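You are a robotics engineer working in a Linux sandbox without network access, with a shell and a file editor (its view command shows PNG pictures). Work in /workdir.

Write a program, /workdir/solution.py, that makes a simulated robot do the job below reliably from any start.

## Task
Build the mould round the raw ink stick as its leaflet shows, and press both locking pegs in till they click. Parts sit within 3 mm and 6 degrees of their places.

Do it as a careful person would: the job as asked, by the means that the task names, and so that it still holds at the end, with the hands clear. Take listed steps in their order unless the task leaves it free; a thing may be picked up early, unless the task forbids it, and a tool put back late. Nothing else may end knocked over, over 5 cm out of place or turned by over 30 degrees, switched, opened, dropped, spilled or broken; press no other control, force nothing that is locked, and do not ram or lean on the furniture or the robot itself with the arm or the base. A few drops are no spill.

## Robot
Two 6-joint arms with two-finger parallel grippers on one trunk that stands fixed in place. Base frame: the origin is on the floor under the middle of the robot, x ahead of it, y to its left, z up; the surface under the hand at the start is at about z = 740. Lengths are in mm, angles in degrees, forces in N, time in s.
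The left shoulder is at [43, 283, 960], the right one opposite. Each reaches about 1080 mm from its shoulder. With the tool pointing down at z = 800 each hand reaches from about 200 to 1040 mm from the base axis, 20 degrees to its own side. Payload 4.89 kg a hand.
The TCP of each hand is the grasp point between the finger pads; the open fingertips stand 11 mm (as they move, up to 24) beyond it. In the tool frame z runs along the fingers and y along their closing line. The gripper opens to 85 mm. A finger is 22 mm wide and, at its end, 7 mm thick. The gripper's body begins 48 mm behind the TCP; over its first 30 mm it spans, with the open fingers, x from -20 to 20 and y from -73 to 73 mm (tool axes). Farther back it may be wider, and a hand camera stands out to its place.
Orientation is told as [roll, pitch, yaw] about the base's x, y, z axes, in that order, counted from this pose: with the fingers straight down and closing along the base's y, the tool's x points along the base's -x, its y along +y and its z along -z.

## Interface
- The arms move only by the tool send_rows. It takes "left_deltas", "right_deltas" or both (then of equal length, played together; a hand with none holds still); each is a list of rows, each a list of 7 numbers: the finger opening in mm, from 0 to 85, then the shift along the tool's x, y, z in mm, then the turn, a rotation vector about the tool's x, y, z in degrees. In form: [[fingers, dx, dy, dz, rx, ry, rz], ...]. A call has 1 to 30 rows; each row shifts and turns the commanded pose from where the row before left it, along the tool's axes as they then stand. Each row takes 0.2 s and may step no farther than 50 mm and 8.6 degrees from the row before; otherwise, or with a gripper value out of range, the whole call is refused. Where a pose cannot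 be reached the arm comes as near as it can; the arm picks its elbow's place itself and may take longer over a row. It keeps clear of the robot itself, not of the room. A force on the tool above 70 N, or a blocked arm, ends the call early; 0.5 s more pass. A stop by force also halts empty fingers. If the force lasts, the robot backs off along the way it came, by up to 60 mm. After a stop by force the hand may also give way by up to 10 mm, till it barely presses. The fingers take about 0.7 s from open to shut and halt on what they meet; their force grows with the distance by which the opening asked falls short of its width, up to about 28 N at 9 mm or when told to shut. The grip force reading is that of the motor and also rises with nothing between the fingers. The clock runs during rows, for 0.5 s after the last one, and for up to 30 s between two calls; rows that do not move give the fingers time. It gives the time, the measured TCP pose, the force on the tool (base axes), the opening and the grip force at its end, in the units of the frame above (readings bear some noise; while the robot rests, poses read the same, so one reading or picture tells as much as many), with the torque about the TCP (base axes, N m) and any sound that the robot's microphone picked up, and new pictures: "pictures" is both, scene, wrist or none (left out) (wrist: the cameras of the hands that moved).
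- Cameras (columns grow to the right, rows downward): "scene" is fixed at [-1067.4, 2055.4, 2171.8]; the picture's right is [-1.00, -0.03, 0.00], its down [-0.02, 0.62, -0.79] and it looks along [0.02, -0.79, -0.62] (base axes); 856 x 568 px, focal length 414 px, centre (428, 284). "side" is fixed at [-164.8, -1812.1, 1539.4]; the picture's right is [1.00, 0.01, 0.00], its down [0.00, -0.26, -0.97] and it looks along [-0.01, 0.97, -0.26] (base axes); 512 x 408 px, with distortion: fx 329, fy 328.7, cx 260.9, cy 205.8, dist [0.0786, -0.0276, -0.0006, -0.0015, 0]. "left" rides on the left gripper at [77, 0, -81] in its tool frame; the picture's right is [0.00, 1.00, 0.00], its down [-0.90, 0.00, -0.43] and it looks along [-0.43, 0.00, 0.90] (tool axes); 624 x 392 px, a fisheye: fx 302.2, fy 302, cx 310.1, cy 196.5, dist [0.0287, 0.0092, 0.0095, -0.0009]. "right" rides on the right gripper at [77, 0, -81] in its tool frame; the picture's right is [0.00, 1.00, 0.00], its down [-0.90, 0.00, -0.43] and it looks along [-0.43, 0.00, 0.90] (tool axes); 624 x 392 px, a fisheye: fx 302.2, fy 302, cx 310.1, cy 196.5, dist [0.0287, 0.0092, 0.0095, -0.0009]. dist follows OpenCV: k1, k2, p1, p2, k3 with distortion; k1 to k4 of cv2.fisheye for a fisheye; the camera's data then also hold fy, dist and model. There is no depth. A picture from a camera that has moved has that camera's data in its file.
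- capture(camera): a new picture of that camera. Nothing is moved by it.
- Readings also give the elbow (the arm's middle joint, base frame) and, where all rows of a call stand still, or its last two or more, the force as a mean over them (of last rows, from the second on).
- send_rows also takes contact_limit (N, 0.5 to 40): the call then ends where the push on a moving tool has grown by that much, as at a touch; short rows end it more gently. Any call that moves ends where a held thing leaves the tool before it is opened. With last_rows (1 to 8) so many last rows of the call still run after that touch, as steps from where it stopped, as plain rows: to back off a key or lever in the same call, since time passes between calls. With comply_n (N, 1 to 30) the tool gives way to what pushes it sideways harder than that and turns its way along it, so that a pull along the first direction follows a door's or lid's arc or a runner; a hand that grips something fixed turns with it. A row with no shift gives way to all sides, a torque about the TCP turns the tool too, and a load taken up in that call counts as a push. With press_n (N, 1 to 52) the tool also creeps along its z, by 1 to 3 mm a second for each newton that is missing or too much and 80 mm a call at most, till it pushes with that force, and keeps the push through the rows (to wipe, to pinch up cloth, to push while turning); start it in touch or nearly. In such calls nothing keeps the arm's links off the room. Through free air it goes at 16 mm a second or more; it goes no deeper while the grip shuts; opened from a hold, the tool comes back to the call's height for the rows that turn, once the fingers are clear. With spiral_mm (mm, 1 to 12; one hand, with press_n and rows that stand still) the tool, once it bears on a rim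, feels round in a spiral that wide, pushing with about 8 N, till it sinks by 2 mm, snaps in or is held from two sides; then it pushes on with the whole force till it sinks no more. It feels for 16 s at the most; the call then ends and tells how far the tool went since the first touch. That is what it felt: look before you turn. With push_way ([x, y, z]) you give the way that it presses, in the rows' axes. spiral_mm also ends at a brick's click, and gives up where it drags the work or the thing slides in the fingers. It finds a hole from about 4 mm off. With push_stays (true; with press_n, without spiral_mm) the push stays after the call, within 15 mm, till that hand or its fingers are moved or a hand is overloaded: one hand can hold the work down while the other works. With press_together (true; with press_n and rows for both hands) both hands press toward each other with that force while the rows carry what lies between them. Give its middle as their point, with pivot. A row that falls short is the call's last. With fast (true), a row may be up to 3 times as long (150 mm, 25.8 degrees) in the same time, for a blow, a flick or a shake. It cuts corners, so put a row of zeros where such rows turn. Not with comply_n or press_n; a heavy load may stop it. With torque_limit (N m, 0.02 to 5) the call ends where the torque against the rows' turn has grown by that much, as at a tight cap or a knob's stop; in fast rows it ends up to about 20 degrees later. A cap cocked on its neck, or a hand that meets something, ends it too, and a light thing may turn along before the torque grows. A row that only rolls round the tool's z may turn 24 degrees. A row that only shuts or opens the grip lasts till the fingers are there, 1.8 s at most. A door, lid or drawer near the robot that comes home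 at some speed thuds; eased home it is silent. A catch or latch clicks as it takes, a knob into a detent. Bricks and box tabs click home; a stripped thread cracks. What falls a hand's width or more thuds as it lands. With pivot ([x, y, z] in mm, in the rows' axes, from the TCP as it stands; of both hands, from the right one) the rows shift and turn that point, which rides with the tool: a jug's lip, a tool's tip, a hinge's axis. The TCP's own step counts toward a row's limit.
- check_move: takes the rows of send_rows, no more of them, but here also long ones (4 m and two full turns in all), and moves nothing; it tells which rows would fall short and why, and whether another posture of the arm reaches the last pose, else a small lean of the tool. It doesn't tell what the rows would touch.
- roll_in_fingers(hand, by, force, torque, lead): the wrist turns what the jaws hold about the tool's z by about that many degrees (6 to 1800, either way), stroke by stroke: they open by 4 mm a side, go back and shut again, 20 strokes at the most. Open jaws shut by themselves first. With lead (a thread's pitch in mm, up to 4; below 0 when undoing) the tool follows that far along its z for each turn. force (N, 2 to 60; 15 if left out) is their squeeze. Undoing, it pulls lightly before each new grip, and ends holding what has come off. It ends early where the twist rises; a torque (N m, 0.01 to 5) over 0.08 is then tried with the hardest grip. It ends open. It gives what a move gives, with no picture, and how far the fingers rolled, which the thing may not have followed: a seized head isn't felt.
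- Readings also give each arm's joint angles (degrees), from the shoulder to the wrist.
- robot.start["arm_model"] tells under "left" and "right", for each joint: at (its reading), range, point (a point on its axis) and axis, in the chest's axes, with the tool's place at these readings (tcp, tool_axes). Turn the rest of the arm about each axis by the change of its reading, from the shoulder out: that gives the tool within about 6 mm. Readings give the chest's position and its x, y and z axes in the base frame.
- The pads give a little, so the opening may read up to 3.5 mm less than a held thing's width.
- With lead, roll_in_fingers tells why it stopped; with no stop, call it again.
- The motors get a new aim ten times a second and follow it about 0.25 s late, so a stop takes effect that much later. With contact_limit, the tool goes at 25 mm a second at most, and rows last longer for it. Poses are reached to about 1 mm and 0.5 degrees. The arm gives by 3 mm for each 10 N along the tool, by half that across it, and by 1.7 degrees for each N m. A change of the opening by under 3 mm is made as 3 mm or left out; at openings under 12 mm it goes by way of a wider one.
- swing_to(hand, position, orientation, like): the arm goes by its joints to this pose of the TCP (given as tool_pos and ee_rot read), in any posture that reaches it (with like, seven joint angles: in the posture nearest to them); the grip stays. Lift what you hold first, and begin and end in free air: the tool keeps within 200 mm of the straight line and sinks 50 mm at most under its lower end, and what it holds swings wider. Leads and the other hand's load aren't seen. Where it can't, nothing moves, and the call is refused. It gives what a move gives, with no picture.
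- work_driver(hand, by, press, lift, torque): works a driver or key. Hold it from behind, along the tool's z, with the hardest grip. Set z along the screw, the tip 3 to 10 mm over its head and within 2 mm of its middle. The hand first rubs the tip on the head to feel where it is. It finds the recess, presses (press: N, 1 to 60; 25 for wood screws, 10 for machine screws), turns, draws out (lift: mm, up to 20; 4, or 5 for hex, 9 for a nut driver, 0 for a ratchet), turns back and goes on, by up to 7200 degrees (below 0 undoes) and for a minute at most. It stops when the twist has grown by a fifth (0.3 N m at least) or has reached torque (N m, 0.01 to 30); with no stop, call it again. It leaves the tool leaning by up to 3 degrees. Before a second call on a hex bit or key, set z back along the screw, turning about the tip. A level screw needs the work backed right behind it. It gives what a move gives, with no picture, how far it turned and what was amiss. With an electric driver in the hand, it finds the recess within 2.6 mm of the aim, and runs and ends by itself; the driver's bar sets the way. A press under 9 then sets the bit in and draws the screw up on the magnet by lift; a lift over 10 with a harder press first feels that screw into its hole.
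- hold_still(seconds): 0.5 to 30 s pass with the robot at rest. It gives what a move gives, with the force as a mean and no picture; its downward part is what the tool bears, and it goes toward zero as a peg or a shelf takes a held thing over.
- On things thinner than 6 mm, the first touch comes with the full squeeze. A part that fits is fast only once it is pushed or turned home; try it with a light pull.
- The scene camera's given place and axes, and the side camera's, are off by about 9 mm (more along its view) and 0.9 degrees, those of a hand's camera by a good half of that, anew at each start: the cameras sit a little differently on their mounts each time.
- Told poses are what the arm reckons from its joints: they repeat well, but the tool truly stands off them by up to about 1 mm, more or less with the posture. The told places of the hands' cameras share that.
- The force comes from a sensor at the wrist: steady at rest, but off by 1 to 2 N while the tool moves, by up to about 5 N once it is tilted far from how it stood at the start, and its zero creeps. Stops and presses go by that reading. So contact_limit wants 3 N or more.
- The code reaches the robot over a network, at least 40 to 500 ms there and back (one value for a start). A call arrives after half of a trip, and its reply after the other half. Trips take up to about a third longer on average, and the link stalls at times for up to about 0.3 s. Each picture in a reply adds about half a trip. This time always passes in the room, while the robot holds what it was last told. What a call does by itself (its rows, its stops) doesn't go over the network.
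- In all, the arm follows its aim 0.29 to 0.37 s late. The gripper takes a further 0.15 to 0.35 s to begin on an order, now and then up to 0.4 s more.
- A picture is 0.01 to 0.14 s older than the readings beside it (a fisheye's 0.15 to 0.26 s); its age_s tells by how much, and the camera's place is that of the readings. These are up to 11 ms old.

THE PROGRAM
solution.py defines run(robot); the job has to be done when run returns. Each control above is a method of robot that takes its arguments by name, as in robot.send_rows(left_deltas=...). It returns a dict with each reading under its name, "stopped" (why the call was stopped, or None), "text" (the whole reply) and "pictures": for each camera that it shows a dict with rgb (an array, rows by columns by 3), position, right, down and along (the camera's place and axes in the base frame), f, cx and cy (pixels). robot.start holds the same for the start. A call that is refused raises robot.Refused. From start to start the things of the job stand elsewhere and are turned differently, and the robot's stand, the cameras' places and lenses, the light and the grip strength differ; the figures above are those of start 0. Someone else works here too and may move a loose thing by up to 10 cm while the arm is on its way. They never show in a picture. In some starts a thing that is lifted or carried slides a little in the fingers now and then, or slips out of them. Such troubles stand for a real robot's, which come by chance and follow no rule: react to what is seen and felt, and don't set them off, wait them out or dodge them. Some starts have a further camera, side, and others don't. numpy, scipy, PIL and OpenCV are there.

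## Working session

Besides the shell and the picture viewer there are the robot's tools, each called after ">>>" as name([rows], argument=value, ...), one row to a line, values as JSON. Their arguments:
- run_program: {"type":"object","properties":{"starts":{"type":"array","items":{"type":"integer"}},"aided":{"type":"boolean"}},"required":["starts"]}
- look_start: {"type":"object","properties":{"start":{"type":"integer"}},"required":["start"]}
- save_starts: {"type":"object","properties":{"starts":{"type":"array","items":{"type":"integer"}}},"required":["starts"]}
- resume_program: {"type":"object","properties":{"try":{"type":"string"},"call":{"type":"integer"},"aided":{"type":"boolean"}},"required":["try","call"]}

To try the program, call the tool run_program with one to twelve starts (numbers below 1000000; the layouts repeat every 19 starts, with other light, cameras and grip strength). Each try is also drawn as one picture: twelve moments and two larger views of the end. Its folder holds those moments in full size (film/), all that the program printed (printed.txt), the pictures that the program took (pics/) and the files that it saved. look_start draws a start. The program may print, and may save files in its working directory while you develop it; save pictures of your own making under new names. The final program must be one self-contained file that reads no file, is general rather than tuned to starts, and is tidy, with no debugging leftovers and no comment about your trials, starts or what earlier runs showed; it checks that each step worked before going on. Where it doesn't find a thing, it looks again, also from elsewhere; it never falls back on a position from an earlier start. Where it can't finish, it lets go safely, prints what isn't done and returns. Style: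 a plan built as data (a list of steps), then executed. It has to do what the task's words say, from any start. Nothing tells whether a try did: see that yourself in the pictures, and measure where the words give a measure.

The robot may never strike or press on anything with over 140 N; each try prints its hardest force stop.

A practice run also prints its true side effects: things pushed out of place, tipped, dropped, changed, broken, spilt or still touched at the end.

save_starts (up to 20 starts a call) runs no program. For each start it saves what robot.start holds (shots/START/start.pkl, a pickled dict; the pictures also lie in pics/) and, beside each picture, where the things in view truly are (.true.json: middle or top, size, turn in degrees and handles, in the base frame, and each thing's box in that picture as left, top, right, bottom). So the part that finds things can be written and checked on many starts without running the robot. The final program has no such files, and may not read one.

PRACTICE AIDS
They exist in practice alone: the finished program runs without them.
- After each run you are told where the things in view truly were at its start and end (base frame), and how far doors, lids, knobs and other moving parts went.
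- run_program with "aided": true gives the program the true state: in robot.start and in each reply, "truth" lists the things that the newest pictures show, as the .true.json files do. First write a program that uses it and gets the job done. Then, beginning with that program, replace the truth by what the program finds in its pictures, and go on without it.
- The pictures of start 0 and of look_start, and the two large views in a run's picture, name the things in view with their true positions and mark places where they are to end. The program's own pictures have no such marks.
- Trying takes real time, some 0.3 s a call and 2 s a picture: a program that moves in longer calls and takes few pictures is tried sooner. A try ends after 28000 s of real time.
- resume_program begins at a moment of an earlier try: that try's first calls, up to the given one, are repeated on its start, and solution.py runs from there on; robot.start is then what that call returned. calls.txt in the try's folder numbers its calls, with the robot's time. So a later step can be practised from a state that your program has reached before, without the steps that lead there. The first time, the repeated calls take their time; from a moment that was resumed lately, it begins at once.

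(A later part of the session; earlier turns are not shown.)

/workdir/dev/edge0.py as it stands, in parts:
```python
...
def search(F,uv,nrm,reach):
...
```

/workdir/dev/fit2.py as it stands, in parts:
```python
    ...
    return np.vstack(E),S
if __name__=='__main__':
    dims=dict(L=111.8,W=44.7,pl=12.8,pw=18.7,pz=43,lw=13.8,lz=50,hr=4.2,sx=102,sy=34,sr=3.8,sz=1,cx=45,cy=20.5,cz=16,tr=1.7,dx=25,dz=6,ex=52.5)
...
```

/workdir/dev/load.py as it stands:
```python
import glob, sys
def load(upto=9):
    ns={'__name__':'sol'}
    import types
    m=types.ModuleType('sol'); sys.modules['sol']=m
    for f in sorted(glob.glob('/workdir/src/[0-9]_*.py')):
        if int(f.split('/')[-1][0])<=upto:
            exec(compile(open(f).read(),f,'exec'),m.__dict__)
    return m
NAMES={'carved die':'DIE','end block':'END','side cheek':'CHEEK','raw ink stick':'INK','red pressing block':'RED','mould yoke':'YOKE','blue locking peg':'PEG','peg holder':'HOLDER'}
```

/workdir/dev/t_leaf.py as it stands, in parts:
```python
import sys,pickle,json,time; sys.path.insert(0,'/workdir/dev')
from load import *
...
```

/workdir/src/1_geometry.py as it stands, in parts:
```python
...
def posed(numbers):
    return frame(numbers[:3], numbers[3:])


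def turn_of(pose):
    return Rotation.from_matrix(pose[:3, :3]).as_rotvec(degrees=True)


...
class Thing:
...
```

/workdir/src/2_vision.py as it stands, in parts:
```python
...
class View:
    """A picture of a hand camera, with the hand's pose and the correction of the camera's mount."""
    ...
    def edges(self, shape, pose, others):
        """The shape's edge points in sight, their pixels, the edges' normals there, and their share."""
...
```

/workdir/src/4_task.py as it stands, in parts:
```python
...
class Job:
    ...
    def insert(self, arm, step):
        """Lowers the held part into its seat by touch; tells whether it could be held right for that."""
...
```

```bash
cd /workdir && grep -v "joints allow" runs/008_start0/printed.txt | cut -c1-420 | head -150; ls runs runs/008_start0
```

```text
  view0 t=7.5 left [560.0, 200.0, 1059.7, 0.0, 0.1, 0.0] open 85.1
  view1 t=11.5 left [700.1, 230.1, 1039.7, 0.0, 0.1, 0.0] open 85.1
  view2 t=21.4 right [559.3, -199.7, 1060.2, 0.0, -0.0, 0.0] open 85.1
  view3 t=25.3 right [699.4, -229.8, 1039.9, 0.0, -0.0, 0.0] open 85.1
  leaflets [leaflet:0.80@[856.0, 64.0, 740.0, 0.0, -0.0, 90.0]]
  sight base:0.78@[733.97, 48.78, 769.63, 0.26, 0.07, 89.89]
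  sight base:0.44@[733.39, 74.81, 770.83, 0.01, -0.48, 89.94]
  sight base:0.39@[747.16, 37.63, 753.21, -1.5, -0.01, 90.01]
  sight base:0.82@[740.77, 53.04, 764.61, 0.4, -0.56, 90.39]
  view4 t=31.4 right [692.1, 53.5, 956.1, 0.0, -0.0, 0.0] open 85.1
  sight base:0.83@[742.61, 51.76, 762.57, 0.54, -0.48, 90.41]
  view5 t=37.1 right [739.6, 44.1, 875.2, 0.1, 0.1, 89.9] open 85.1
  sight base:0.94@[745.25, 47.11, 763.15, 0.27, 0.51, 90.29]
  view6 t=47.4 right [739.8, 62.8, 875.3, 0.0, -0.1, -90.0] open 85.1
  sight base:0.89@[747.23, 52.88, 763.39, -0.34, -0.5, 90.32]
  view7 t=54.8 right [735.2, 53.6, 866.2, 0.2, -0.1, -0.3] open 85.1
  sight base:0.40@[743.22, 76.37, 763.49, 0.49, -0.7, 90.47]
  view8 t=60.8 right [657.6, 53.8, 874.5, -0.0, -30.0, -0.1] open 85.1
  sight base:0.82@[742.24, 51.04, 761.08, 0.21, -0.22, 90.51]
  view9 t=67.4 right [702.4, -0.1, 875.0, 0.2, -25.2, 55.0] open 85.1
  sight base:0.84@[743.21, 47.46, 761.44, 0.36, 0.13, 90.51]
  view10 t=75.2 right [702.1, 106.9, 874.9, 0.2, -24.9, -55.2] open 85.1
  sight base:0.75@[744.78, 53.84, 761.37, 0.03, -0.41, 90.3]
  calibrated right [0.67, -0.42, 3.92, -0.47, -0.44, 0.11] [746.21, 49.96, 760.12, -0.04, 0.0, 90.0]
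  view11 t=90.2 left [693.0, 54.3, 955.0, 0.0, 0.1, 0.0] open 85.1
  sight base:0.45@[739.13, 42.96, 754.25, 3.01, 0.35, 89.98]
  view12 t=96.0 left [741.1, 44.9, 874.5, -0.1, -0.0, 89.9] open 85.1
  sight base:0.61@[748.44, 30.34, 771.4, 0.14, -0.03, 89.9]
  view13 t=106.6 left [741.2, 63.1, 874.7, -0.2, -0.2, -90.0] open 85.1
  sight base:0.92@[745.88, 62.16, 771.38, -0.06, -0.38, 89.88]
  view14 t=114.1 left [736.2, 54.4, 865.5, 0.0, -0.1, -0.2] open 85.1
  sight base:0.38@[735.46, 76.15, 770.98, 0.82, 0.62, 89.68]
  view15 t=120.2 left [659.0, 54.1, 873.9, 0.1, -30.2, -0.3] open 85.1
  sight base:0.78@[730.81, 49.37, 763.55, 0.5, -0.23, 90.16]
  view16 t=126.7 left [703.2, 0.9, 874.3, 0.0, -24.9, 54.8] open 85.1
  sight base:0.86@[738.95, 36.73, 765.18, 0.35, 0.19, 90.02]
  view17 t=134.6 left [703.7, 108.1, 874.5, 0.0, -25.0, -55.1] open 85.1
  sight base:0.82@[737.17, 62.48, 765.29, 0.15, -0.35, 89.88]
  calibrated left [2.28, 4.16, 15.73, -0.4, -0.31, 0.12] [747.14, 50.3, 759.51, 0.02, -0.04, 89.65]
  leaflets [leaflet:0.81@[864.0, 56.0, 740.0, 0.0, -0.0, 90.0]]
  stock ['ink stick:0.98@[569.0, 162.0, 92.0]', 'peg holder:0.97@[615.0, -149.0, 90.0]', 'pressing block:0.93@[597.0, 257.0, 148.0]', 'locking peg:0.92@[553.0, -27.0, 116.0]', 'side cheek:0.92@[718.0, -198.0, 1.0]', 'carved die:0.91@[740.0, 256.0, 56.0]', 'end block:0.90@[722.0, 366.0, 137.0]', 'locking peg:0.75@[591.0, -240.0, 90.0]', 'side cheek:0.71@[753.0, -115.0, 157.0]', 'yoke:0.68@[662.0, 82.0, 105.0]']
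  stock ['yoke:1.00@[662.0, 83.0, 105.0]', 'end block:0.99@[723.0, 366.0, 47.0]', 'peg holder:0.98@[615.0, -148.0, 90.0]', 'side cheek:0.98@[718.0, -197.0, 1.0]', 'ink stick:0.98@[569.0, 162.0, 92.0]', 'pressing block:0.93@[597.0, 257.0, 148.0]', 'side cheek:0.92@[760.0, -117.0, 157.0]', 'end block:0.90@[823.0, -40.0, 70.0]', 'locking peg:0.89@[553.0, -26.0, 117.0]', 'ink stick:0.87@[568.0, 163.0, 92.0]', 'locking pe
  stock ['carved die:1.00@[740.0, 259.0, 56.0]', 'side cheek:0.98@[719.0, -196.0, 1.0]', 'peg holder:0.98@[617.0, -148.0, 90.0]', 'side cheek:0.95@[761.0, -116.0, 157.0]', 'pressing block:0.94@[596.0, 259.0, 148.0]', 'locking peg:0.93@[593.0, -236.0, 89.0]', 'yoke:0.90@[662.0, 84.0, 105.0]', 'end block:0.90@[823.0, -40.0, 70.0]', 'ink stick:0.87@[568.0, 164.0, 91.0]', 'locking peg:0.84@[554.0, -26.0, 115.0]', 'end bl
  stock ['side cheek:1.00@[720.0, -196.0, 2.0]', 'peg holder:0.99@[616.0, -148.0, 90.0]', 'side cheek:0.98@[761.0, -116.0, 157.0]', 'end block:0.95@[825.0, -38.0, 68.0]', 'locking peg:0.94@[593.0, -236.0, 90.0]', 'pressing block:0.94@[596.0, 259.0, 148.0]', 'locking peg:0.93@[554.0, -26.0, 116.0]', 'ink stick:0.90@[567.0, 164.0, 93.0]', 'end block:0.80@[722.0, 369.0, 51.0]', 'carved die:0.75@[740.0, 260.0, 56.0]', 'y
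> fit [lay the carved die on its pins]
  view18 t=147.4 left [740.4, 260.9, 885.7, 0.1, -0.0, 55.5] open 85.1
  stock ['carved die:1.00@[740.0, 258.0, 55.0]', 'side cheek:1.00@[720.0, -196.0, 2.0]', 'peg holder:0.99@[616.0, -148.0, 90.0]', 'side cheek:0.98@[761.0, -116.0, 157.0]', 'pressing block:0.98@[596.0, 258.0, 148.0]', 'end block:0.97@[723.0, 367.0, 48.0]', 'end block:0.95@[825.0, -38.0, 68.0]', 'locking peg:0.94@[593.0, -236.0, 90.0]', 'locking peg:0.93@[554.0, -26.0, 116.0]', 'ink stick:0.90@[567.0, 164.0, 93.0]', 'y
> take [left, carved die:1.00@[740.4, 257.71, 746.13, -0.0, -0.01, 55.43], [0.0, 0.0, 20.75, 0.0, -0.0, 0.0]]
  view19 t=151.4 left [741.3, 258.7, 797.5, -0.2, -0.2, 55.5] open 32.9
  measure take carved die:1.00@[740.43, 257.99, 746.13, -0.0, -0.01, 55.43] from [740.4, 257.71, 746.13, -0.0, -0.01, 55.43]
  grip 0.0 -> 23.9 force 27.3
  view20 t=158.3 left [741.2, 259.5, 767.6, -0.2, -0.2, 55.5] open 23.9
  measure take carved die:1.00@[740.47, 257.98, 746.31, -0.0, -0.03, 55.3] from [740.43, 257.99, 746.13, -0.0, -0.01, 55.43]
  taken carved die:1.00@[-1.74, -0.19, -21.29, 0.2, 0.17, -0.2] planned [0.0, 0.0, -20.75, 0.0, -0.0, 0.0]
> line_up [left, lay the carved die on its pins, [0, 0]]
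  view21 t=166.4 left [746.9, 53.3, 871.1, -0.3, -0.1, 89.7] open 23.9
  held carved die:1.00@[-2.01, -0.44, -21.94, 0.23, 0.19, -0.12]
  base [-0.13, -0.24, -0.03, -0.01, -0.01, -0.02]
  approach miss [-0.46, 0.16, 0.18, -0.09, 0.14, 0.15]
  view22 t=178.8 left [746.7, 51.6, 802.6, -0.3, -0.1, 89.9] open 23.9
  held carved die:1.00@[-1.8, -0.01, -21.57, 0.21, -0.09, -0.2]
  base [0.02, 0.41, 0.05, -0.0, -0.0, 0.02]
  approach miss [0.59, 0.05, -0.04, -0.01, 0.26, 0.23]
  view23 t=190.0 left [746.6, 52.7, 802.1, -0.2, 0.3, 90.1] open 23.9
  held carved die:1.00@[-1.88, -0.21, -21.38, 0.25, -0.03, -0.3]
  base [0.11, 0.1, 0.16, -0.0, -0.0, -0.02]
  approach miss [0.23, 0.44, 0.05, -0.07, 0.01, -0.03]
  view24 t=201.2 left [746.3, 52.5, 802.1, -0.3, -0.0, 89.9] open 23.9
  held carved die:1.00@[-1.85, -0.27, -21.63, 0.27, -0.03, -0.27]
  base [0.14, 0.21, 0.03, -0.0, -0.01, 0.0]
  grip 31.9 -> 31.9 force 0.2
  view25 t=211.8 left [746.1, 52.9, 857.2, -0.3, -0.1, 89.9] open 31.9
  base [0.07, 0.24, 0.04, -0.02, -0.0, 0.04]
  measure fit carved die:0.98@[746.5, 50.24, 766.22, -0.02, 0.04, 89.57] from [747.14, 50.29, 765.51, 0.02, -0.04, 89.65]
  seated carved die:1.00@[-0.13, 0.39, 6.67, -0.02, 0.08, -0.12]
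> fit [set the first end block]
set the first end block: the left arm stopped: the arm fell short
> recover []
  grip 85.0 -> 84.7 force 0.1
> fit [set the first end block]
  view26 t=222.4 left [723.2, 367.2, 884.5, -0.1, -0.1, 48.1] open 84.7
  stock ['side cheek:1.00@[720.0, -196.0, 2.0]', 'peg holder:0.99@[616.0, -148.0, 90.0]', 'end block:0.99@[722.0, 367.0, 48.0]', 'side cheek:0.98@[761.0, -116.0, 157.0]', 'pressing block:0.98@[596.0, 258.0, 148.0]', 'end block:0.95@[825.0, -38.0, 68.0]', 'locking peg:0.94@[593.0, -236.0, 90.0]', 'locking peg:0.93@[554.0, -26.0, 116.0]', 'ink stick:0.90@[567.0, 164.0, 93.0]', 'yoke:0.68@[663.0, 84.0, 105.0]']
> take [left, end block:0.99@[722.3, 367.49, 753.92, 0.0, -0.01, 47.89], [0.0, 0.0, 28.75, 0.0, -0.0, 0.0]]
  view27 t=225.8 left [723.3, 367.3, 812.2, 0.1, 0.1, 47.6] open 33.6
  measure take end block:1.00@[722.12, 367.18, 753.71, 0.0, -0.01, 47.62] from [722.3, 367.49, 753.92, 0.0, -0.01, 47.89]
  grip 0.0 -> 23.9 force 27.9
  view28 t=232.7 left [723.3, 367.0, 782.0, 0.1, 0.1, 47.6] open 23.9
  measure take end block:1.00@[723.04, 366.86, 753.5, 0.0, -0.02, 46.86] from [722.12, 367.18, 753.71, 0.0, -0.01, 47.62]
  taken end block:1.00@[-0.23, 0.05, -28.5, -0.1, -0.12, -0.74] planned [0.0, 0.0, -28.75, 0.0, -0.0, 0.0]
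> line_up [left, set the first end block, [0, 0]]
  view29 t=242.4 left [746.4, -3.5, 870.3, -0.1, -0.0, -89.5] open 23.9
  held end block:1.00@[-1.86, 0.73, -27.71, -0.06, 1.6, -0.88]
  base [-0.39, -0.48, -0.0, -0.0, -0.0, 0.05]
  approach miss [-0.43, 0.08, 0.09, -0.0, 0.26, 0.33]
  view30 t=254.2 left [746.7, -3.8, 822.3, 0.0, -1.3, -89.1] open 23.9
  held end block:1.00@[-1.11, 0.67, -28.53, -0.09, 0.07, -0.83]
  base [-0.29, -0.59, -0.0, -0.0, -0.0, 0.05]
  approach miss [-0.02, 0.33, -0.2, -0.07, -0.07, -0.14]
  view31 t=265.4 left [747.1, -4.1, 822.8, 0.0, -0.1, -89.6] open 23.9
  held end block:1.00@[-0.88, 0.61, -28.9, -0.12, -0.17, -0.81]
  base [-0.25, -0.67, 0.02, -0.0, 0.0, 0.05]
  approach miss [0.13, 0.21, -0.09, 0.09, -0.01, 0.09]
  view32 t=276.6 left [747.1, -4.1, 823.3, 0.2, 0.2, -89.4] open 23.9
  held end block:1.00@[-0.61, 0.72, -28.91, -0.18, 0.03, -0.79]
  base [-0.52, -0.68, 0.05, 0.0, -0.0, 0.05]
  grip 31.9 -> 31.9 force 0.1
  view33 t=287.8 left [746.7, -3.7, 859.4, 0.2, 0.2, -89.4] open 31.9
  base [-0.15, -0.84, -0.02, -0.0, -0.0, 0.03]
  measure fit end block:0.81@[747.97, -2.59, 772.66, -0.09, 0.28, -90.48] from [746.82, -2.71, 773.48, -0.02, 0.04, -90.35]
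  seated end block:1.00@[-52.72, -0.28, 13.21, -0.07, 0.24, 179.84]
> fit [set the second end block]
  view34 t=302.4 right [822.9, -37.4, 885.5, 0.2, 0.0, -22.3] open 85.1
  stock ['side cheek:1.00@[719.0, -197.0, 1.0]', 'side cheek:1.00@[761.0, -117.0, 157.0]', 'peg holder:0.99@[616.0, -148.0, 90.0]', 'pressing block:0.98@[596.0, 258.0, 148.0]', 'end block:0.98@[824.0, -39.0, 70.0]', 'locking peg:0.94@[593.0, -236.0, 90.0]', 'locking peg:0.93@[554.0, -26.0, 116.0]', 'ink stick:0.90@[567.0, 164.0, 93.0]', 'yoke:0.68@[663.0, 84.0, 105.0]']
> take [right, end block:0.98@[824.14, -39.11, 753.94, -0.01, -0.0, 70.49], [0.0, 0.0, 28.75, 0.0, -0.0, -90.0]]
  view35 t=306.1 right [823.1, -38.4, 812.8, 0.1, 0.1, -19.8] open 33.6
  measure take end block:1.00@[824.68, -38.86, 753.83, -0.03, -0.0, 70.65] from [824.14, -39.11, 753.94, -0.01, -0.0, 70.49]
  grip 0.0 -> 23.9 force 28.2
  view36 t=313.1 right [823.3, -37.3, 783.1, 0.1, 0.1, -19.3] open 23.9
  measure take end block:0.93@[825.0, -38.96, 753.78, -0.04, -0.01, 70.02] from [824.68, -38.86, 753.83, -0.03, -0.0, 70.65]
  taken end block:1.00@[2.2, -1.06, -29.32, -0.14, 0.09, 89.32] planned [-0.0, 0.0, -28.75, 0.0, -0.0, 90.0]
> line_up [right, set the second end block, [0, 0]]
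  view37 t=322.0 right [744.4, 101.7, 870.5, -0.1, 0.1, 90.8] open 23.9
set the second end block: the end block is not seen in the fingers
> recover []
Traceback (most recent call last):
  File "solution.py", line 1101, in run
    getattr(job, step.action)(step)
    ~~~~~~~~~~~~~~~~~~~~~~~~~^^^^^^
  File "solution.py", line 1139, in outer
    r = inner(self, *a, **k)
  File "solution.py", line 1067, in fit
    if self.seating(arm, step, arm.held.pose, arm.base) is None or not self.insert(arm, step):
                                                                       ~~~~~~~~~~~^^^^^^^^^^^
  File "solution.py", line 1055, in insert
    hand, base = self.line_up(arm, step, nudge)
                 ~~~~~~~~~~~~^^^^^^^^^^^^^^^^^^
  File "solution.py", line 1139, in outer
    r = inner(self, *a, **k)
  File "solution.py", line 1048, in line_up
    self.measure_held(arm, view)
    ~~~~~~~~~~~~~~~~~^^^^^^^^^^^
  File "solution.py", line 1139, in outer
    r = inner(self, *a, **k)
  File "solution.py", line 925, in measure_held
    raise Setback(f"the {kind.name} is not seen in the fingers")
<run_path>.Setback: the end block is not seen in the fingers

During handling of the above exception, another exception occurred:

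Traceback (most recent call last):
runs:
002_start3
003_start0
004_start0
005_start0
008_start0

runs/008_start0:
calls.txt
film
film.png
pics
printed.txt
solution.py
v000.pkl
v001.pkl
v002.pkl
v003.pkl
v004.pkl
v005.pkl
v006.pkl
v007.pkl
v008.pkl
v009.pkl
v010.pkl
v011.pkl
v012.pkl
v013.pkl
v014.pkl
v015.pkl
v016.pkl
v017.pkl
v018.pkl
v019.pkl
v020.pkl
v021.pkl
v022.pkl
v023.pkl
v024.pkl
v025.pkl
v026.pkl
v027.pkl
v028.pkl
v029.pkl
v030.pkl
v031.pkl
v032.pkl
v033.pkl
v034.pkl
v035.pkl
v036.pkl
v037.pkl
```

```bash
cd /workdir && cat > dev/vw.py <<'EOF'
import sys,pickle,glob; sys.path.insert(0,'/workdir/dev')
from load import *
import numpy as np, cv2
S=load(4)
KINDS={k.name:k for k in S.LOOSE_KINDS+(S.BASE,)}
def rundir(r): return glob.glob(f'/workdir/runs/{int(r):03d}_*')[0]
def get(r,n,mount=None):
    m=pickle.load(open(f'{rundir(r)}/v{int(n):03d}.pkl','rb'))
    pic=dict(m['picture']); pic['rgb']=cv2.imdecode(m['png'],1)[:,:,::-1].copy()
    v=S.View(pic,m['hand'],m['opening'],m['mount'] if mount is None else mount); v.rgb=pic['rgb']; v.meta=m
    return v
def draw(v,things,k=3,crop=None,mask=True,gamma=0.75):
    rgb=(255*(v.rgb/255.)**gamma).astype(np.uint8)
    img=cv2.resize(rgb[:,:,::-1],None,fx=k,fy=k,interpolation=cv2.INTER_CUBIC)
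    if mask:
        cs,_=cv2.findContours(cv2.resize(v.clear,None,fx=k,fy=k,interpolation=cv2.INTER_NEAREST),cv2.RETR_LIST,cv2.CHAIN_APPROX_NONE)
        cv2.drawContours(img,cs,-1,(255,128,0),1)
    for t,col in things:
        _,px,_,_=v.edges(t.kind.shape,t.pose,[o for o,_ in things if o is not t and o.kind is not t.kind])
        for p in px: cv2.circle(img,(int((p[0]+.5)*k),int((p[1]+.5)*k)),1,col,-1)
    if crop: img=img[crop[1]*k:crop[3]*k,crop[0]*k:crop[2]*k]
    return img
def scene(v):
    m=v.meta; out=[]
    if m['base'] is not None:
        out.append((S.Thing(S.BASE,m['base']),(0,255,255)))
        out+=[(S.Thing(KINDS[n],m['base']@p),(255,255,0)) for n,p in m['seated']]
    if m['held']: out.append((S.Thing(KINDS[m['held'][0]],m['hand']@m['held'][1]),(0,255,0)))
    out+=[(S.Thing(KINDS[n],p),(255,0,255)) for n,p in m['loose']]
    return out
if __name__=='__main__':
    r=sys.argv[1]; mode=sys.argv[2]; ims=[]
    for n in sys.argv[3:]:
        v=get(r,n)
        if mode=='full': im=draw(v,scene(v),k=1 if len(sys.argv)>7 else 2 if len(sys.argv)==4 else 1)
        elif mode=='raw': im=draw(v,[],k=1 if len(sys.argv)>4 else 2,mask=False)
        elif mode=='rawc': im=draw(v,[],k=3,crop=(210,110,410,340),mask=False)
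        else: im=draw(v,scene(v),k=3,crop=(210,110,410,340))
        cv2.putText(im,str(n),(5,20),0,0.7,(0,0,255),2); ims.append(im)
    cols=min(len(ims),3 if mode in('crop','rawc') else 2 if len(ims)<5 else 3)
    while len(ims)%cols: ims.append(ims[0]*0)
    cv2.imwrite('/workdir/view/v.png',np.vstack([np.hstack(ims[i:i+cols]) for i in range(0,len(ims),cols)]))
EOF
python3 dev/vw.py 8 crop 28 29 32 33 36 37; grep -n "fell short" -B3 runs/008_start0/printed.txt | cut -c1-330; grep "send.*contact" runs/008_start0/printed.txt | cut -c1-330
```

```text
120-  view24 t=201.2 left [746.3, 52.5, 802.1, -0.3, -0.0, 89.9] open 23.9
121-  held carved die:1.00@[-1.85, -0.27, -21.63, 0.27, -0.03, -0.27]
122-  base [0.14, 0.21, 0.03, -0.0, -0.01, 0.0]
123:  send t=205.8 {'contact_limit': 10} -> the arm fell short | ["left joints allow a turn about the tool's z of: [280.0, -60.0]"] at [746.1, 52.3, 787.5, -0.3, -0.2, 89.9] aim [746.1, 52.3, 787.5, -0.3, -0.2, 89.9] F [-0.8, 1.5, 6.2] T [-0.06, 0.12, 0.03] open 23.9
--
129-  measure fit carved die:0.98@[746.5, 50.24, 766.22, -0.02, 0.04, 89.57] from [747.14, 50.29, 765.51, 0.02, -0.04, 89.65]
130-  seated carved die:1.00@[-0.13, 0.39, 6.67, -0.02, 0.08, -0.12]
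131-> fit [set the first end block]
132:  send t=214.2 {} -> the arm fell short | ["left joints allow a turn about the tool's z of: [280.0, -60.0]"] at [746.1, 53.1, 881.8, -0.3, -0.1, 89.9] aim [746.1, 53.1, 881.8, -0.3, -0.1, 89.9] F [0.3, 1.1, -0.5] T [-0.15, 0.06, -0.01] open 84.7
133:set the first end block: the left arm stopped: the arm fell short
  send t=156.5 {'contact_limit': 7} -> None | ["left joints allow a turn about the tool's z of: [230.0, -110.0]"] at [741.3, 259.5, 767.6, -0.2, -0.2, 55.5] aim [740.42, 257.99, 766.89, -0.0, -0.01, 55.43] F [0.5, 0.9, 0.1] T [-0.13, 0.1, 0.02] open 32.9
  send t=205.8 {'contact_limit': 10} -> the arm fell short | ["left joints allow a turn about the tool's z of: [280.0, -60.0]"] at [746.1, 52.3, 787.5, -0.3, -0.2, 89.9] aim [746.1, 52.3, 787.5, -0.3, -0.2, 89.9] F [-0.8, 1.5, 6.2] T [-0.06, 0.12, 0.03] open 23.9
  send t=230.8 {'contact_limit': 7} -> None | ["left joints allow a turn about the tool's z of: [210.0, -130.0]"] at [723.3, 367.0, 782.1, 0.1, 0.1, 47.6] aim [722.12, 367.18, 782.46, 0.0, -0.01, 47.62] F [-0.2, 0.9, 0.3] T [-0.12, -0.03, 0.03] open 33.6
  send t=282.5 {'contact_limit': 10} -> None | ["left joints allow a turn about the tool's z of: [100.0, -240.0]"] at [747.0, -3.9, 801.6, 0.1, 0.2, -89.4] aim [746.85, -3.48, 801.07, 0.22, 0.44, -89.35] F [-0.7, 1.4, 4.1] T [-0.13, 0.07, 0.02] open 23.9
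  send t=311.2 {'contact_limit': 7} -> None | ["right joints allow a turn about the tool's z of: [130.0, -210.0]"] at [823.3, -37.4, 782.7, 0.1, 0.1, -19.3] aim [824.66, -38.85, 782.58, 0.0, -0.03, -19.35] F [0.1, 0.0, 0.3] T [0.0, 0.0, 0.04] open 33.6
```

View /workdir/view/v.png

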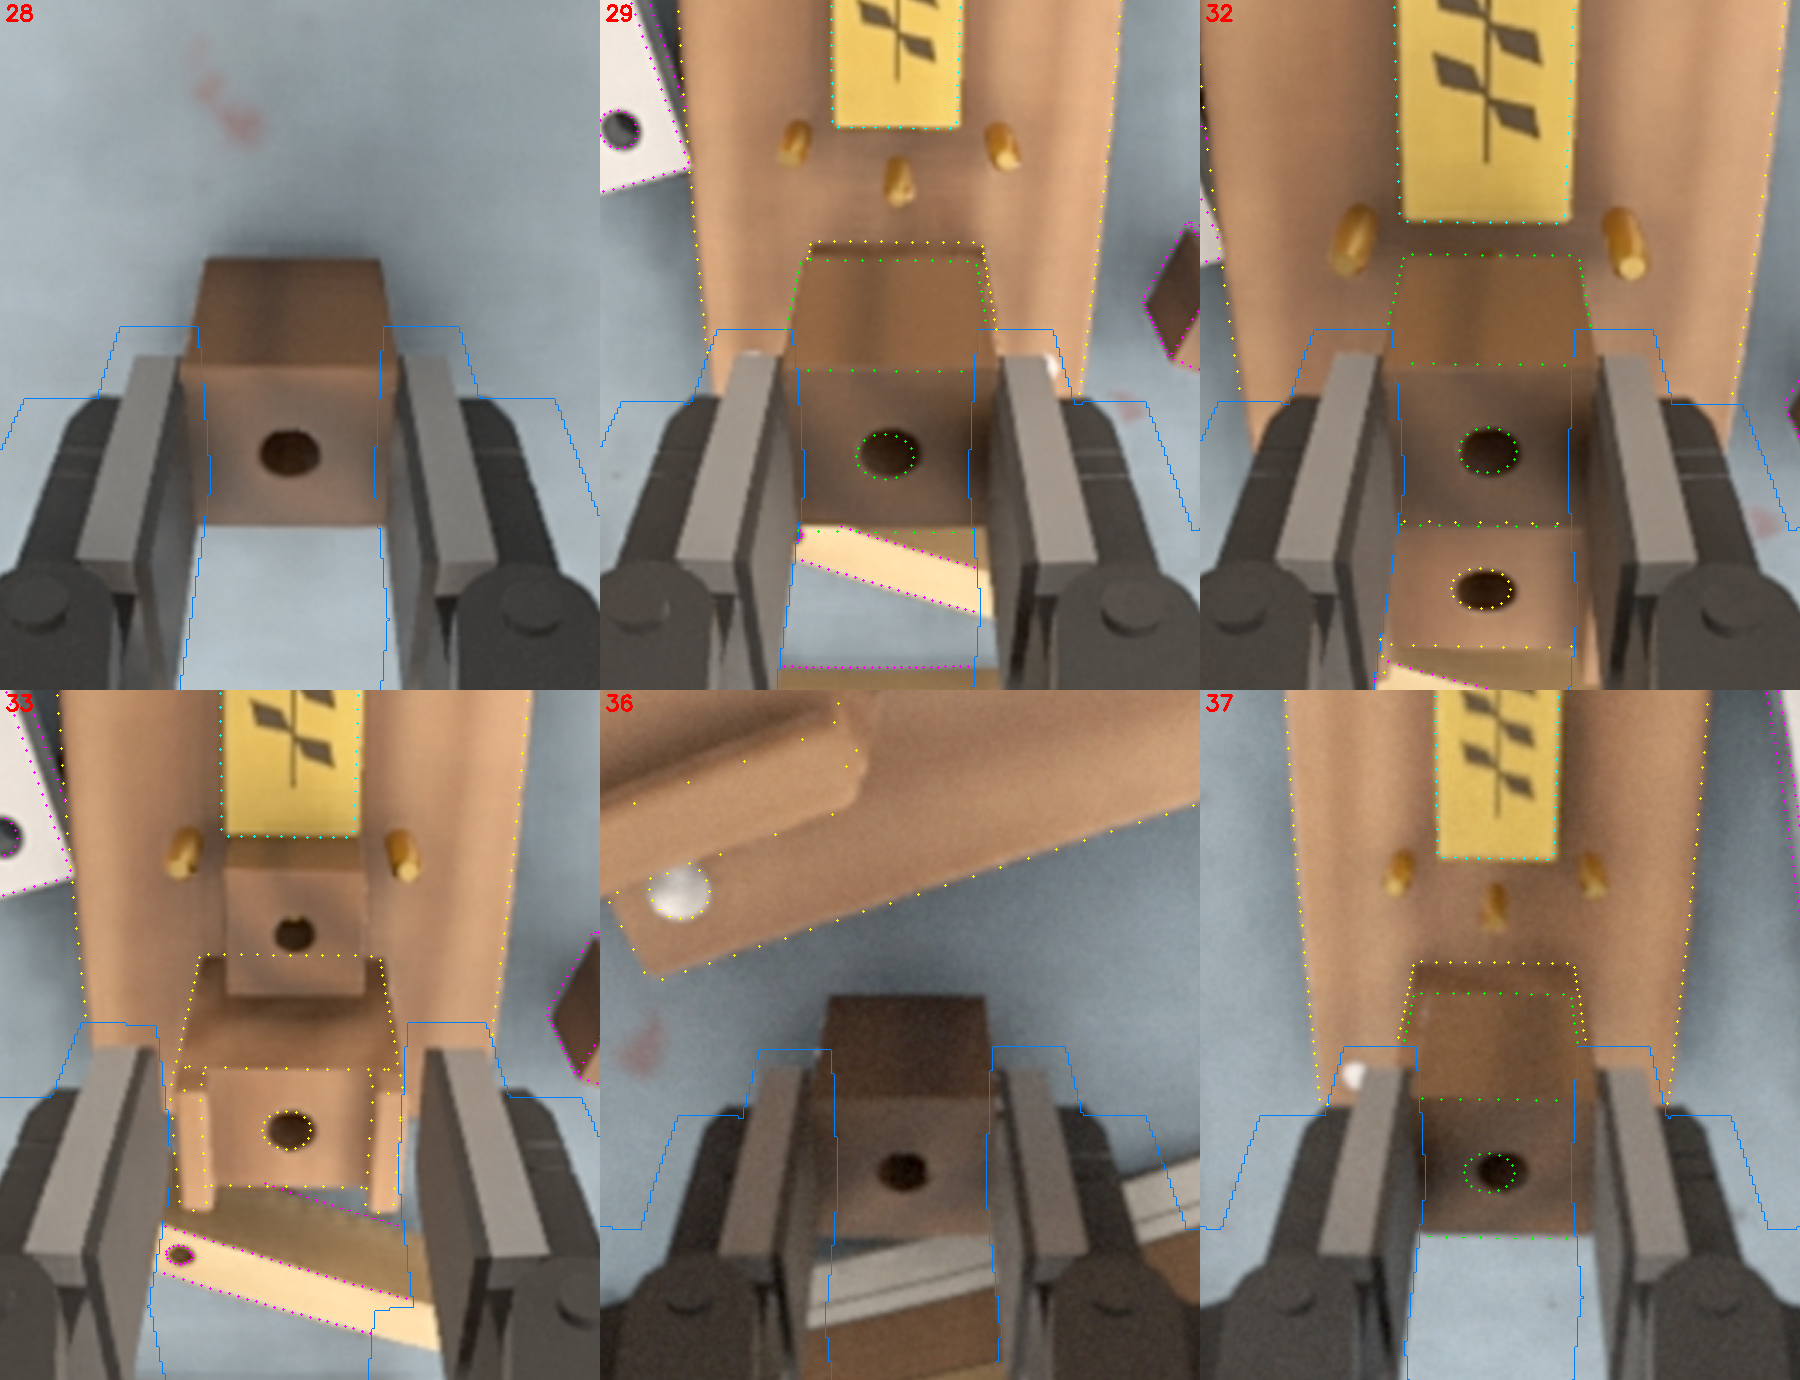

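```bash
cd /workdir && cat > dev/t_aim.py <<'EOF'
import sys,re,json; sys.path.insert(0,'/workdir/dev')
from vw import *
rows={'left':[],'right':[]}
for l in open(rundir(sys.argv[1])+'/printed.txt'):
    m=re.search(r'send t=(\S+) (\{.*?\}) -> (.*?) \| .*?(left|right).* at (\[.*?\]) aim (\[.*?\])',l)
    if m: rows[m[4]].append((float(m[1]),m[2],m[3],np.array(json.loads(m[5])),np.array(json.loads(m[6]))))
np.set_printoptions(suppress=True,linewidth=200)
for side in rows:
    prev=None
    for t,k,r,at,aim in rows[side]:
        d=S.posed(at)@np.linalg.inv(S.posed(aim))
        print(side,t,aim.round(1),'dp',(at[:3]-aim[:3]).round(2),'dr',S.turn_of(d).round(2),k if k!='{}' else '',r if r!='None' else '')
EOF
python3 dev/t_aim.py 8
```

```text
left 7.5 [ 560.  200. 1060.    0.   -0.    0.] dp [ 0.   0.  -0.3] dr [0.  0.1 0. ]  
left 11.5 [ 700.  230. 1040.    0.   -0.    0.] dp [ 0.1  0.1 -0.3] dr [0.  0.1 0. ]  
left 16.8 [ 380.  520. 1000.    0.   -0.    0.] dp [0.3 0.3 0.2] dr [-0.1  0.   0. ]  
left 90.2 [693.1  53.  955.    0.   -0.    0. ] dp [-0.07  1.26  0.  ] dr [0.  0.1 0. ]  
left 96.0 [740.8  44.  874.    0.   -0.   90. ] dp [0.33 0.86 0.5 ] dr [-0.  -0.1 -0.1]  
left 98.6 [740.8  44.  885.    0.   -0.   90. ] dp [0.53 0.96 0.5 ] dr [-0.  -0.1 -0.1]  
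left 106.6 [740.8  62.  874.    0.   -0.  -90. ] dp [0.43 1.06 0.7 ] dr [-0.2  0.2 -0. ]  
left 109.0 [740.8  62.  885.    0.   -0.  -90. ] dp [0.33 1.26 0.4 ] dr [-0.2  0.2 -0. ]  
left 114.1 [736.1  53.  865.    0.   -0.    0. ] dp [0.13 1.36 0.5 ] dr [-0.  -0.1 -0.2]  
left 116.8 [736.1  53.  885.    0.   -0.    0. ] dp [0.33 1.16 0.6 ] dr [-0.  -0.1 -0.2]  
left 120.2 [658.8  53.  873.2   0.  -30.    0. ] dp [0.19 1.06 0.73] dr [ 0.09 -0.2  -0.25]  
left 122.6 [658.8  53.  885.    0.  -30.    0. ] dp [0.09 1.16 0.3 ] dr [ 0.09 -0.2  -0.25]  
left 126.7 [703.3  -0.5 873.6   0.  -25.   55. ] dp [-0.06  1.43  0.7 ] dr [-0.08  0.06 -0.2 ]  
left 129.1 [703.3  -0.5 885.    0.  -25.   55. ] dp [0.14 1.43 0.5 ] dr [-0.08  0.06 -0.2 ]  
left 134.6 [703.3 106.6 873.6   0.  -25.  -55. ] dp [0.44 1.48 0.9 ] dr [ 0.  -0.  -0.1]  
left 141.8 [703.3 106.6 885.    0.  -25.  -55. ] dp [0.14 1.38 0.5 ] dr [ 0.  -0.  -0.1]  
left 147.4 [739.9 260.1 885.    0.   -0.   55.8] dp [0.46 0.79 0.7 ] dr [ 0.04  0.08 -0.31]  
left 151.4 [740.4 257.7 796.9  -0.   -0.   55.4] dp [0.9  1.   0.61] dr [ 0.04 -0.27  0.07]  
left 153.6 [740.4 258.  788.9  -0.   -0.   55.4] dp [0.78 1.41 1.01] dr [ 0.04 -0.27  0.07]  
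left 156.5 [740.4 258.  766.9  -0.   -0.   55.4] dp [0.88 1.51 0.71] dr [ 0.04 -0.27  0.07] {'contact_limit': 7} 
left 158.3 [740.4 258.  766.9  -0.   -0.   55.4] dp [0.78 1.51 0.71] dr [ 0.04 -0.27  0.07]  
left 161.9 [740.4 258.  885.   -0.   -0.   55.4] dp [0.78 1.21 1.  ] dr [0.05 0.09 0.07]  
left 166.4 [746.9  51.9 870.   -0.2  -0.2  89.8] dp [0.   1.36 1.1 ] dr [-0.12 -0.12 -0.15]  
left 170.8 [746.9  52.1 802.4  -0.2  -0.2  89.8] dp [0.54 1.94 0.97] dr [-0.04  0.01 -0.15]  
left 173.5 [746.3  50.1 801.4  -0.2  -0.3  89.9] dp [0.47 1.48 0.55] dr [-0.08  0.03 -0.1 ]  
left 176.1 [746.4  50.6 801.9  -0.2  -0.3  89.8] dp [0.3  1.92 1.12] dr [-0.12  0.04 -0.15]  
left 178.8 [746.6  50.2 801.3  -0.2  -0.4  89.9] dp [0.14 1.45 1.29] dr [-0.26 -0.05 -0.  ]  
left 182.0 [746.6  52.1 802.1  -0.2   0.   89.9] dp [0.55 1.79 0.66] dr [ 0.14 -0.11 -0.17]  
left 184.7 [746.1  50.3 801.5  -0.1   0.2  90. ] dp [0.79 1.57 1.22] dr [-0.12 -0.21 -0.13]  
left 187.4 [745.9  50.5 800.9   0.   -0.1  90. ] dp [0.94 1.26 0.88] dr [ 0.12 -0.22 -0.1 ]  
left 190.0 [745.7  50.9 801.3   0.    0.2  90. ] dp [0.89 1.84 0.84] dr [-0.14 -0.23  0.13]  
left 193.2 [746.7  52.3 802.   -0.2  -0.   89.9] dp [0.96 1.63 0.85] dr [0.09 0.03 0.07]  
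left 195.9 [745.8  50.6 801.2  -0.3   0.1  89.9] dp [0.82 2.16 1.4 ] dr [ 0.08 -0.03 -0.06]  
left 198.5 [745.9  50.1 800.6  -0.2   0.1  90. ] dp [0.97 1.19 1.05] dr [ 0.06 -0.1   0.01]  
left 201.2 [745.8  51.1 801.   -0.1   0.   89.9] dp [0.53 1.43 1.11] dr [ 0.05 -0.17 -0.02]  
left 205.8 [746.1  52.3 787.5  -0.3  -0.2  89.9] dp [0. 0. 0.] dr [ 0. -0. -0.] {'contact_limit': 10} the arm fell short
left 208.3 [746.1  52.3 787.5  -0.3  -0.2  89.9] dp [-0.1  0.1  0.1] dr [-0.1  0.   0. ]  
left 211.8 [746.1  52.3 860.   -0.3  -0.2  89.9] dp [ 0.   0.6 -2.8] dr [-0.1  0.   0. ]  
left 214.2 [746.1  53.1 881.8  -0.3  -0.1  89.9] dp [0. 0. 0.] dr [-0.  0.  0.]  the arm fell short
left 215.7 [746.1  53.1 881.8  -0.3  -0.1  89.9] dp [0.  0.1 0.1] dr [-0.  0.  0.]  
left 218.0 [746.1  53.1 911.8  -0.3  -0.1  89.9] dp [-0.5 -0.1 -0.1] dr [-0.  0.  0.]  
left 222.4 [722.6 367.3 885.    0.   -0.   48.3] dp [ 0.59 -0.11 -0.5 ] dr [ 0.   -0.15 -0.2 ]  
left 225.8 [722.3 367.5 812.7   0.   -0.   47.9] dp [ 1.01 -0.19 -0.48] dr [-0.01  0.15 -0.29]  
left 228.0 [722.1 367.2 804.5   0.   -0.   47.6] dp [ 0.98 -0.08 -0.86] dr [-0.01  0.15 -0.02]  
left 230.8 [722.1 367.2 782.5   0.   -0.   47.6] dp [ 1.18 -0.18 -0.36] dr [-0.01  0.15 -0.02] {'contact_limit': 7} 
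left 232.7 [722.1 367.2 782.5   0.   -0.   47.6] dp [ 1.18 -0.18 -0.46] dr [-0.01  0.15 -0.02]  
left 236.1 [722.1 367.2 885.    0.   -0.   47.6] dp [ 0.58 -0.08 -1.3 ] dr [-0.01  0.15 -0.02]  
left 242.4 [746.7  -3.  870.    0.1   0.2 -89.6] dp [-0.34 -0.46  0.3 ] dr [-0.16  0.18  0.11]  
left 246.2 [746.6  -4.2 822.2   0.   -1.6 -89.4] dp [-0.02 -1.06 -0.32] dr [-0.24  0.21 -0.08]  
left 248.9 [746.6  -3.2 822.5   0.2  -1.3 -89.4] dp [ 0.06 -0.53  0.06] dr [ 0.01  0.23 -0.25]  
left 251.5 [746.6  -3.7 822.2   0.2  -1.6 -89.2] dp [ 0.04 -1.09 -0.06] dr [-0.23  0.24 -0.12]  
left 254.2 [746.6  -3.2 822.3   0.2  -1.3 -89.3] dp [ 0.12 -0.65  0.02] dr [0.03 0.25 0.2 ]  
left 257.4 [746.8  -4.1 823.    0.1  -0.  -89.5] dp [-0.17 -0.98  0.2 ] dr [-0.17 -0.03 -0.14]  
left 260.1 [746.9  -3.1 822.8   0.    0.2 -89.3] dp [-0.13 -0.86  0.1 ] dr [-0.25 -0.17  0.12]  
left 262.7 [746.9  -3.3 822.9  -0.1   0.2 -89.6] dp [ 0.1  -0.64 -0.3 ] dr [-0.22 -0.   -0.02]  
left 265.4 [746.7  -3.5 823.3   0.1   0.2 -89.4] dp [ 0.43 -0.61 -0.5 ] dr [-0.3   0.07 -0.16]  
left 268.6 [746.9  -4.  823.4   0.1   0.2 -89.5] dp [ 0.21 -0.23 -0.39] dr [-0.31  0.11 -0.11]  
left 271.3 [746.7  -3.8 823.8   0.2   0.5 -89.4] dp [ 0.12 -0.35 -0.28] dr [-0.12  0.11  0.17]  
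left 274.0 [746.8  -3.6 823.7   0.2   0.3 -89.7] dp [ 0.03 -0.48 -0.18] dr [-0.23  0.12 -0.14]  
left 276.6 [746.9  -3.5 823.6   0.2   0.4 -89.4] dp [ 0.24 -0.6  -0.27] dr [-0.24  0.02 -0.05]  
left 282.5 [746.8  -3.5 801.1   0.2   0.4 -89.4] dp [ 0.15 -0.42  0.53] dr [-0.24  0.12 -0.05] {'contact_limit': 10} 
left 284.8 [746.8  -3.5 801.1   0.2   0.4 -89.4] dp [ 0.15 -0.42  0.63] dr [-0.24  0.02 -0.05]  
left 287.8 [746.8  -3.5 860.    0.2   0.4 -89.4] dp [-0.15 -0.22 -0.6 ] dr [-0.24  0.02 -0.05]  
left 290.3 [746.8  -3.5 885.    0.2   0.4 -89.4] dp [-0.25  0.38 -0.8 ] dr [-0.24  0.02 -0.05]  
left 296.4 [ 380.  520. 1000.    0.   -0.    0.] dp [ 0.3  1.  -1.8] dr [-0.1  0.2  0.2]  
right 4.3 [ 380. -520. 1000.    0.   -0.    0.] dp [-0.4  0.4 -0.1] dr [0. 0. 0.]  
right 21.4 [ 560. -200. 1060.    0.   -0.    0.] dp [-0.7  0.3  0.2] dr [0. 0. 0.]  
right 25.3 [ 700. -230. 1040.    0.   -0.    0.] dp [-0.6  0.2 -0.1] dr [0. 0. 0.]  
right 31.4 [693.1  53.  955.    0.   -0.    0. ] dp [-0.97  0.46  1.1 ] dr [0. 0. 0.]  
right 37.1 [740.8  44.  874.    0.   -0.   90. ] dp [-1.17  0.06  1.2 ] dr [-0.1  0.1 -0.1]  
right 39.5 [740.8  44.  885.    0.   -0.   90. ] dp [-1.17  0.16  1.4 ] dr [-0.1  0.1 -0.1]  
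right 47.4 [740.8  62.  874.    0.   -0.  -90. ] dp [-0.97  0.76  1.3 ] dr [-0.1 -0.  -0. ]  
right 49.7 [740.8  62.  885.    0.   -0.  -90. ] dp [-1.07  0.96  1.4 ] dr [-0.1 -0.  -0. ]  
right 54.8 [736.1  53.  865.    0.   -0.    0. ] dp [-0.87  0.56  1.2 ] dr [ 0.2 -0.1 -0.3]  
right 57.3 [736.1  53.  885.    0.   -0.    0. ] dp [-0.97  0.46  1.1 ] dr [ 0.2 -0.1 -0.3]  
right 60.8 [658.8  53.  873.2   0.  -30.    0. ] dp [-1.21  0.76  1.33] dr [-0.  -0.  -0.1]  
right 63.4 [658.8  53.  885.    0.  -30.    0. ] dp [-1.21  0.56  1.5 ] dr [-0.  -0.  -0.1]  
right 67.4 [703.3  -0.5 873.6   0.  -25.   55. ] dp [-0.86  0.43  1.4 ] dr [0.27 0.03 0.08]  
right 69.8 [703.3  -0.5 885.    0.  -25.   55. ] dp [-0.96  0.43  0.7 ] dr [0.27 0.03 0.08]  
right 75.2 [703.3 106.6 873.6   0.  -25.  -55. ] dp [-1.16  0.28  1.3 ] dr [ 0.19 -0.09 -0.12]  
right 78.0 [703.3 106.6 885.    0.  -25.  -55. ] dp [-0.96  0.08  0.7 ] dr [ 0.19 -0.09 -0.12]  
right 84.3 [ 380. -520. 1000.    0.   -0.    0.] dp [-1.4  0.9  0.2] dr [ 0.2 -0.1 -0.2]  
right 302.4 [824.8 -38.  885.    0.   -0.  -22.1] dp [-1.93  0.62  0.5 ] dr [ 0.18 -0.07 -0.18]  
right 306.1 [824.1 -39.1 812.7   0.   -0.  -19.5] dp [-1.04  0.71  0.11] dr [ 0.13  0.07 -0.29]  
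right 308.4 [824.7 -38.8 804.6   0.   -0.  -19.4] dp [-1.16  0.45  0.72] dr [0.14 0.09 0.05]  
right 311.2 [824.7 -38.8 782.6   0.   -0.  -19.4] dp [-1.36  1.45  0.12] dr [0.14 0.09 0.05] {'contact_limit': 7} 
right 313.1 [824.7 -38.8 782.6   0.   -0.  -19.4] dp [-1.36  1.55  0.52] dr [0.14 0.09 0.05]  
right 316.5 [824.7 -38.8 885.    0.   -0.  -19.4] dp [-1.36  0.45  0.3 ] dr [0.14 0.09 0.05]  
right 322.0 [745.2 100.8 870.    0.    0.1  90.7] dp [-0.78  0.88  0.5 ] dr [ 0.04 -0.15  0.11]  
```

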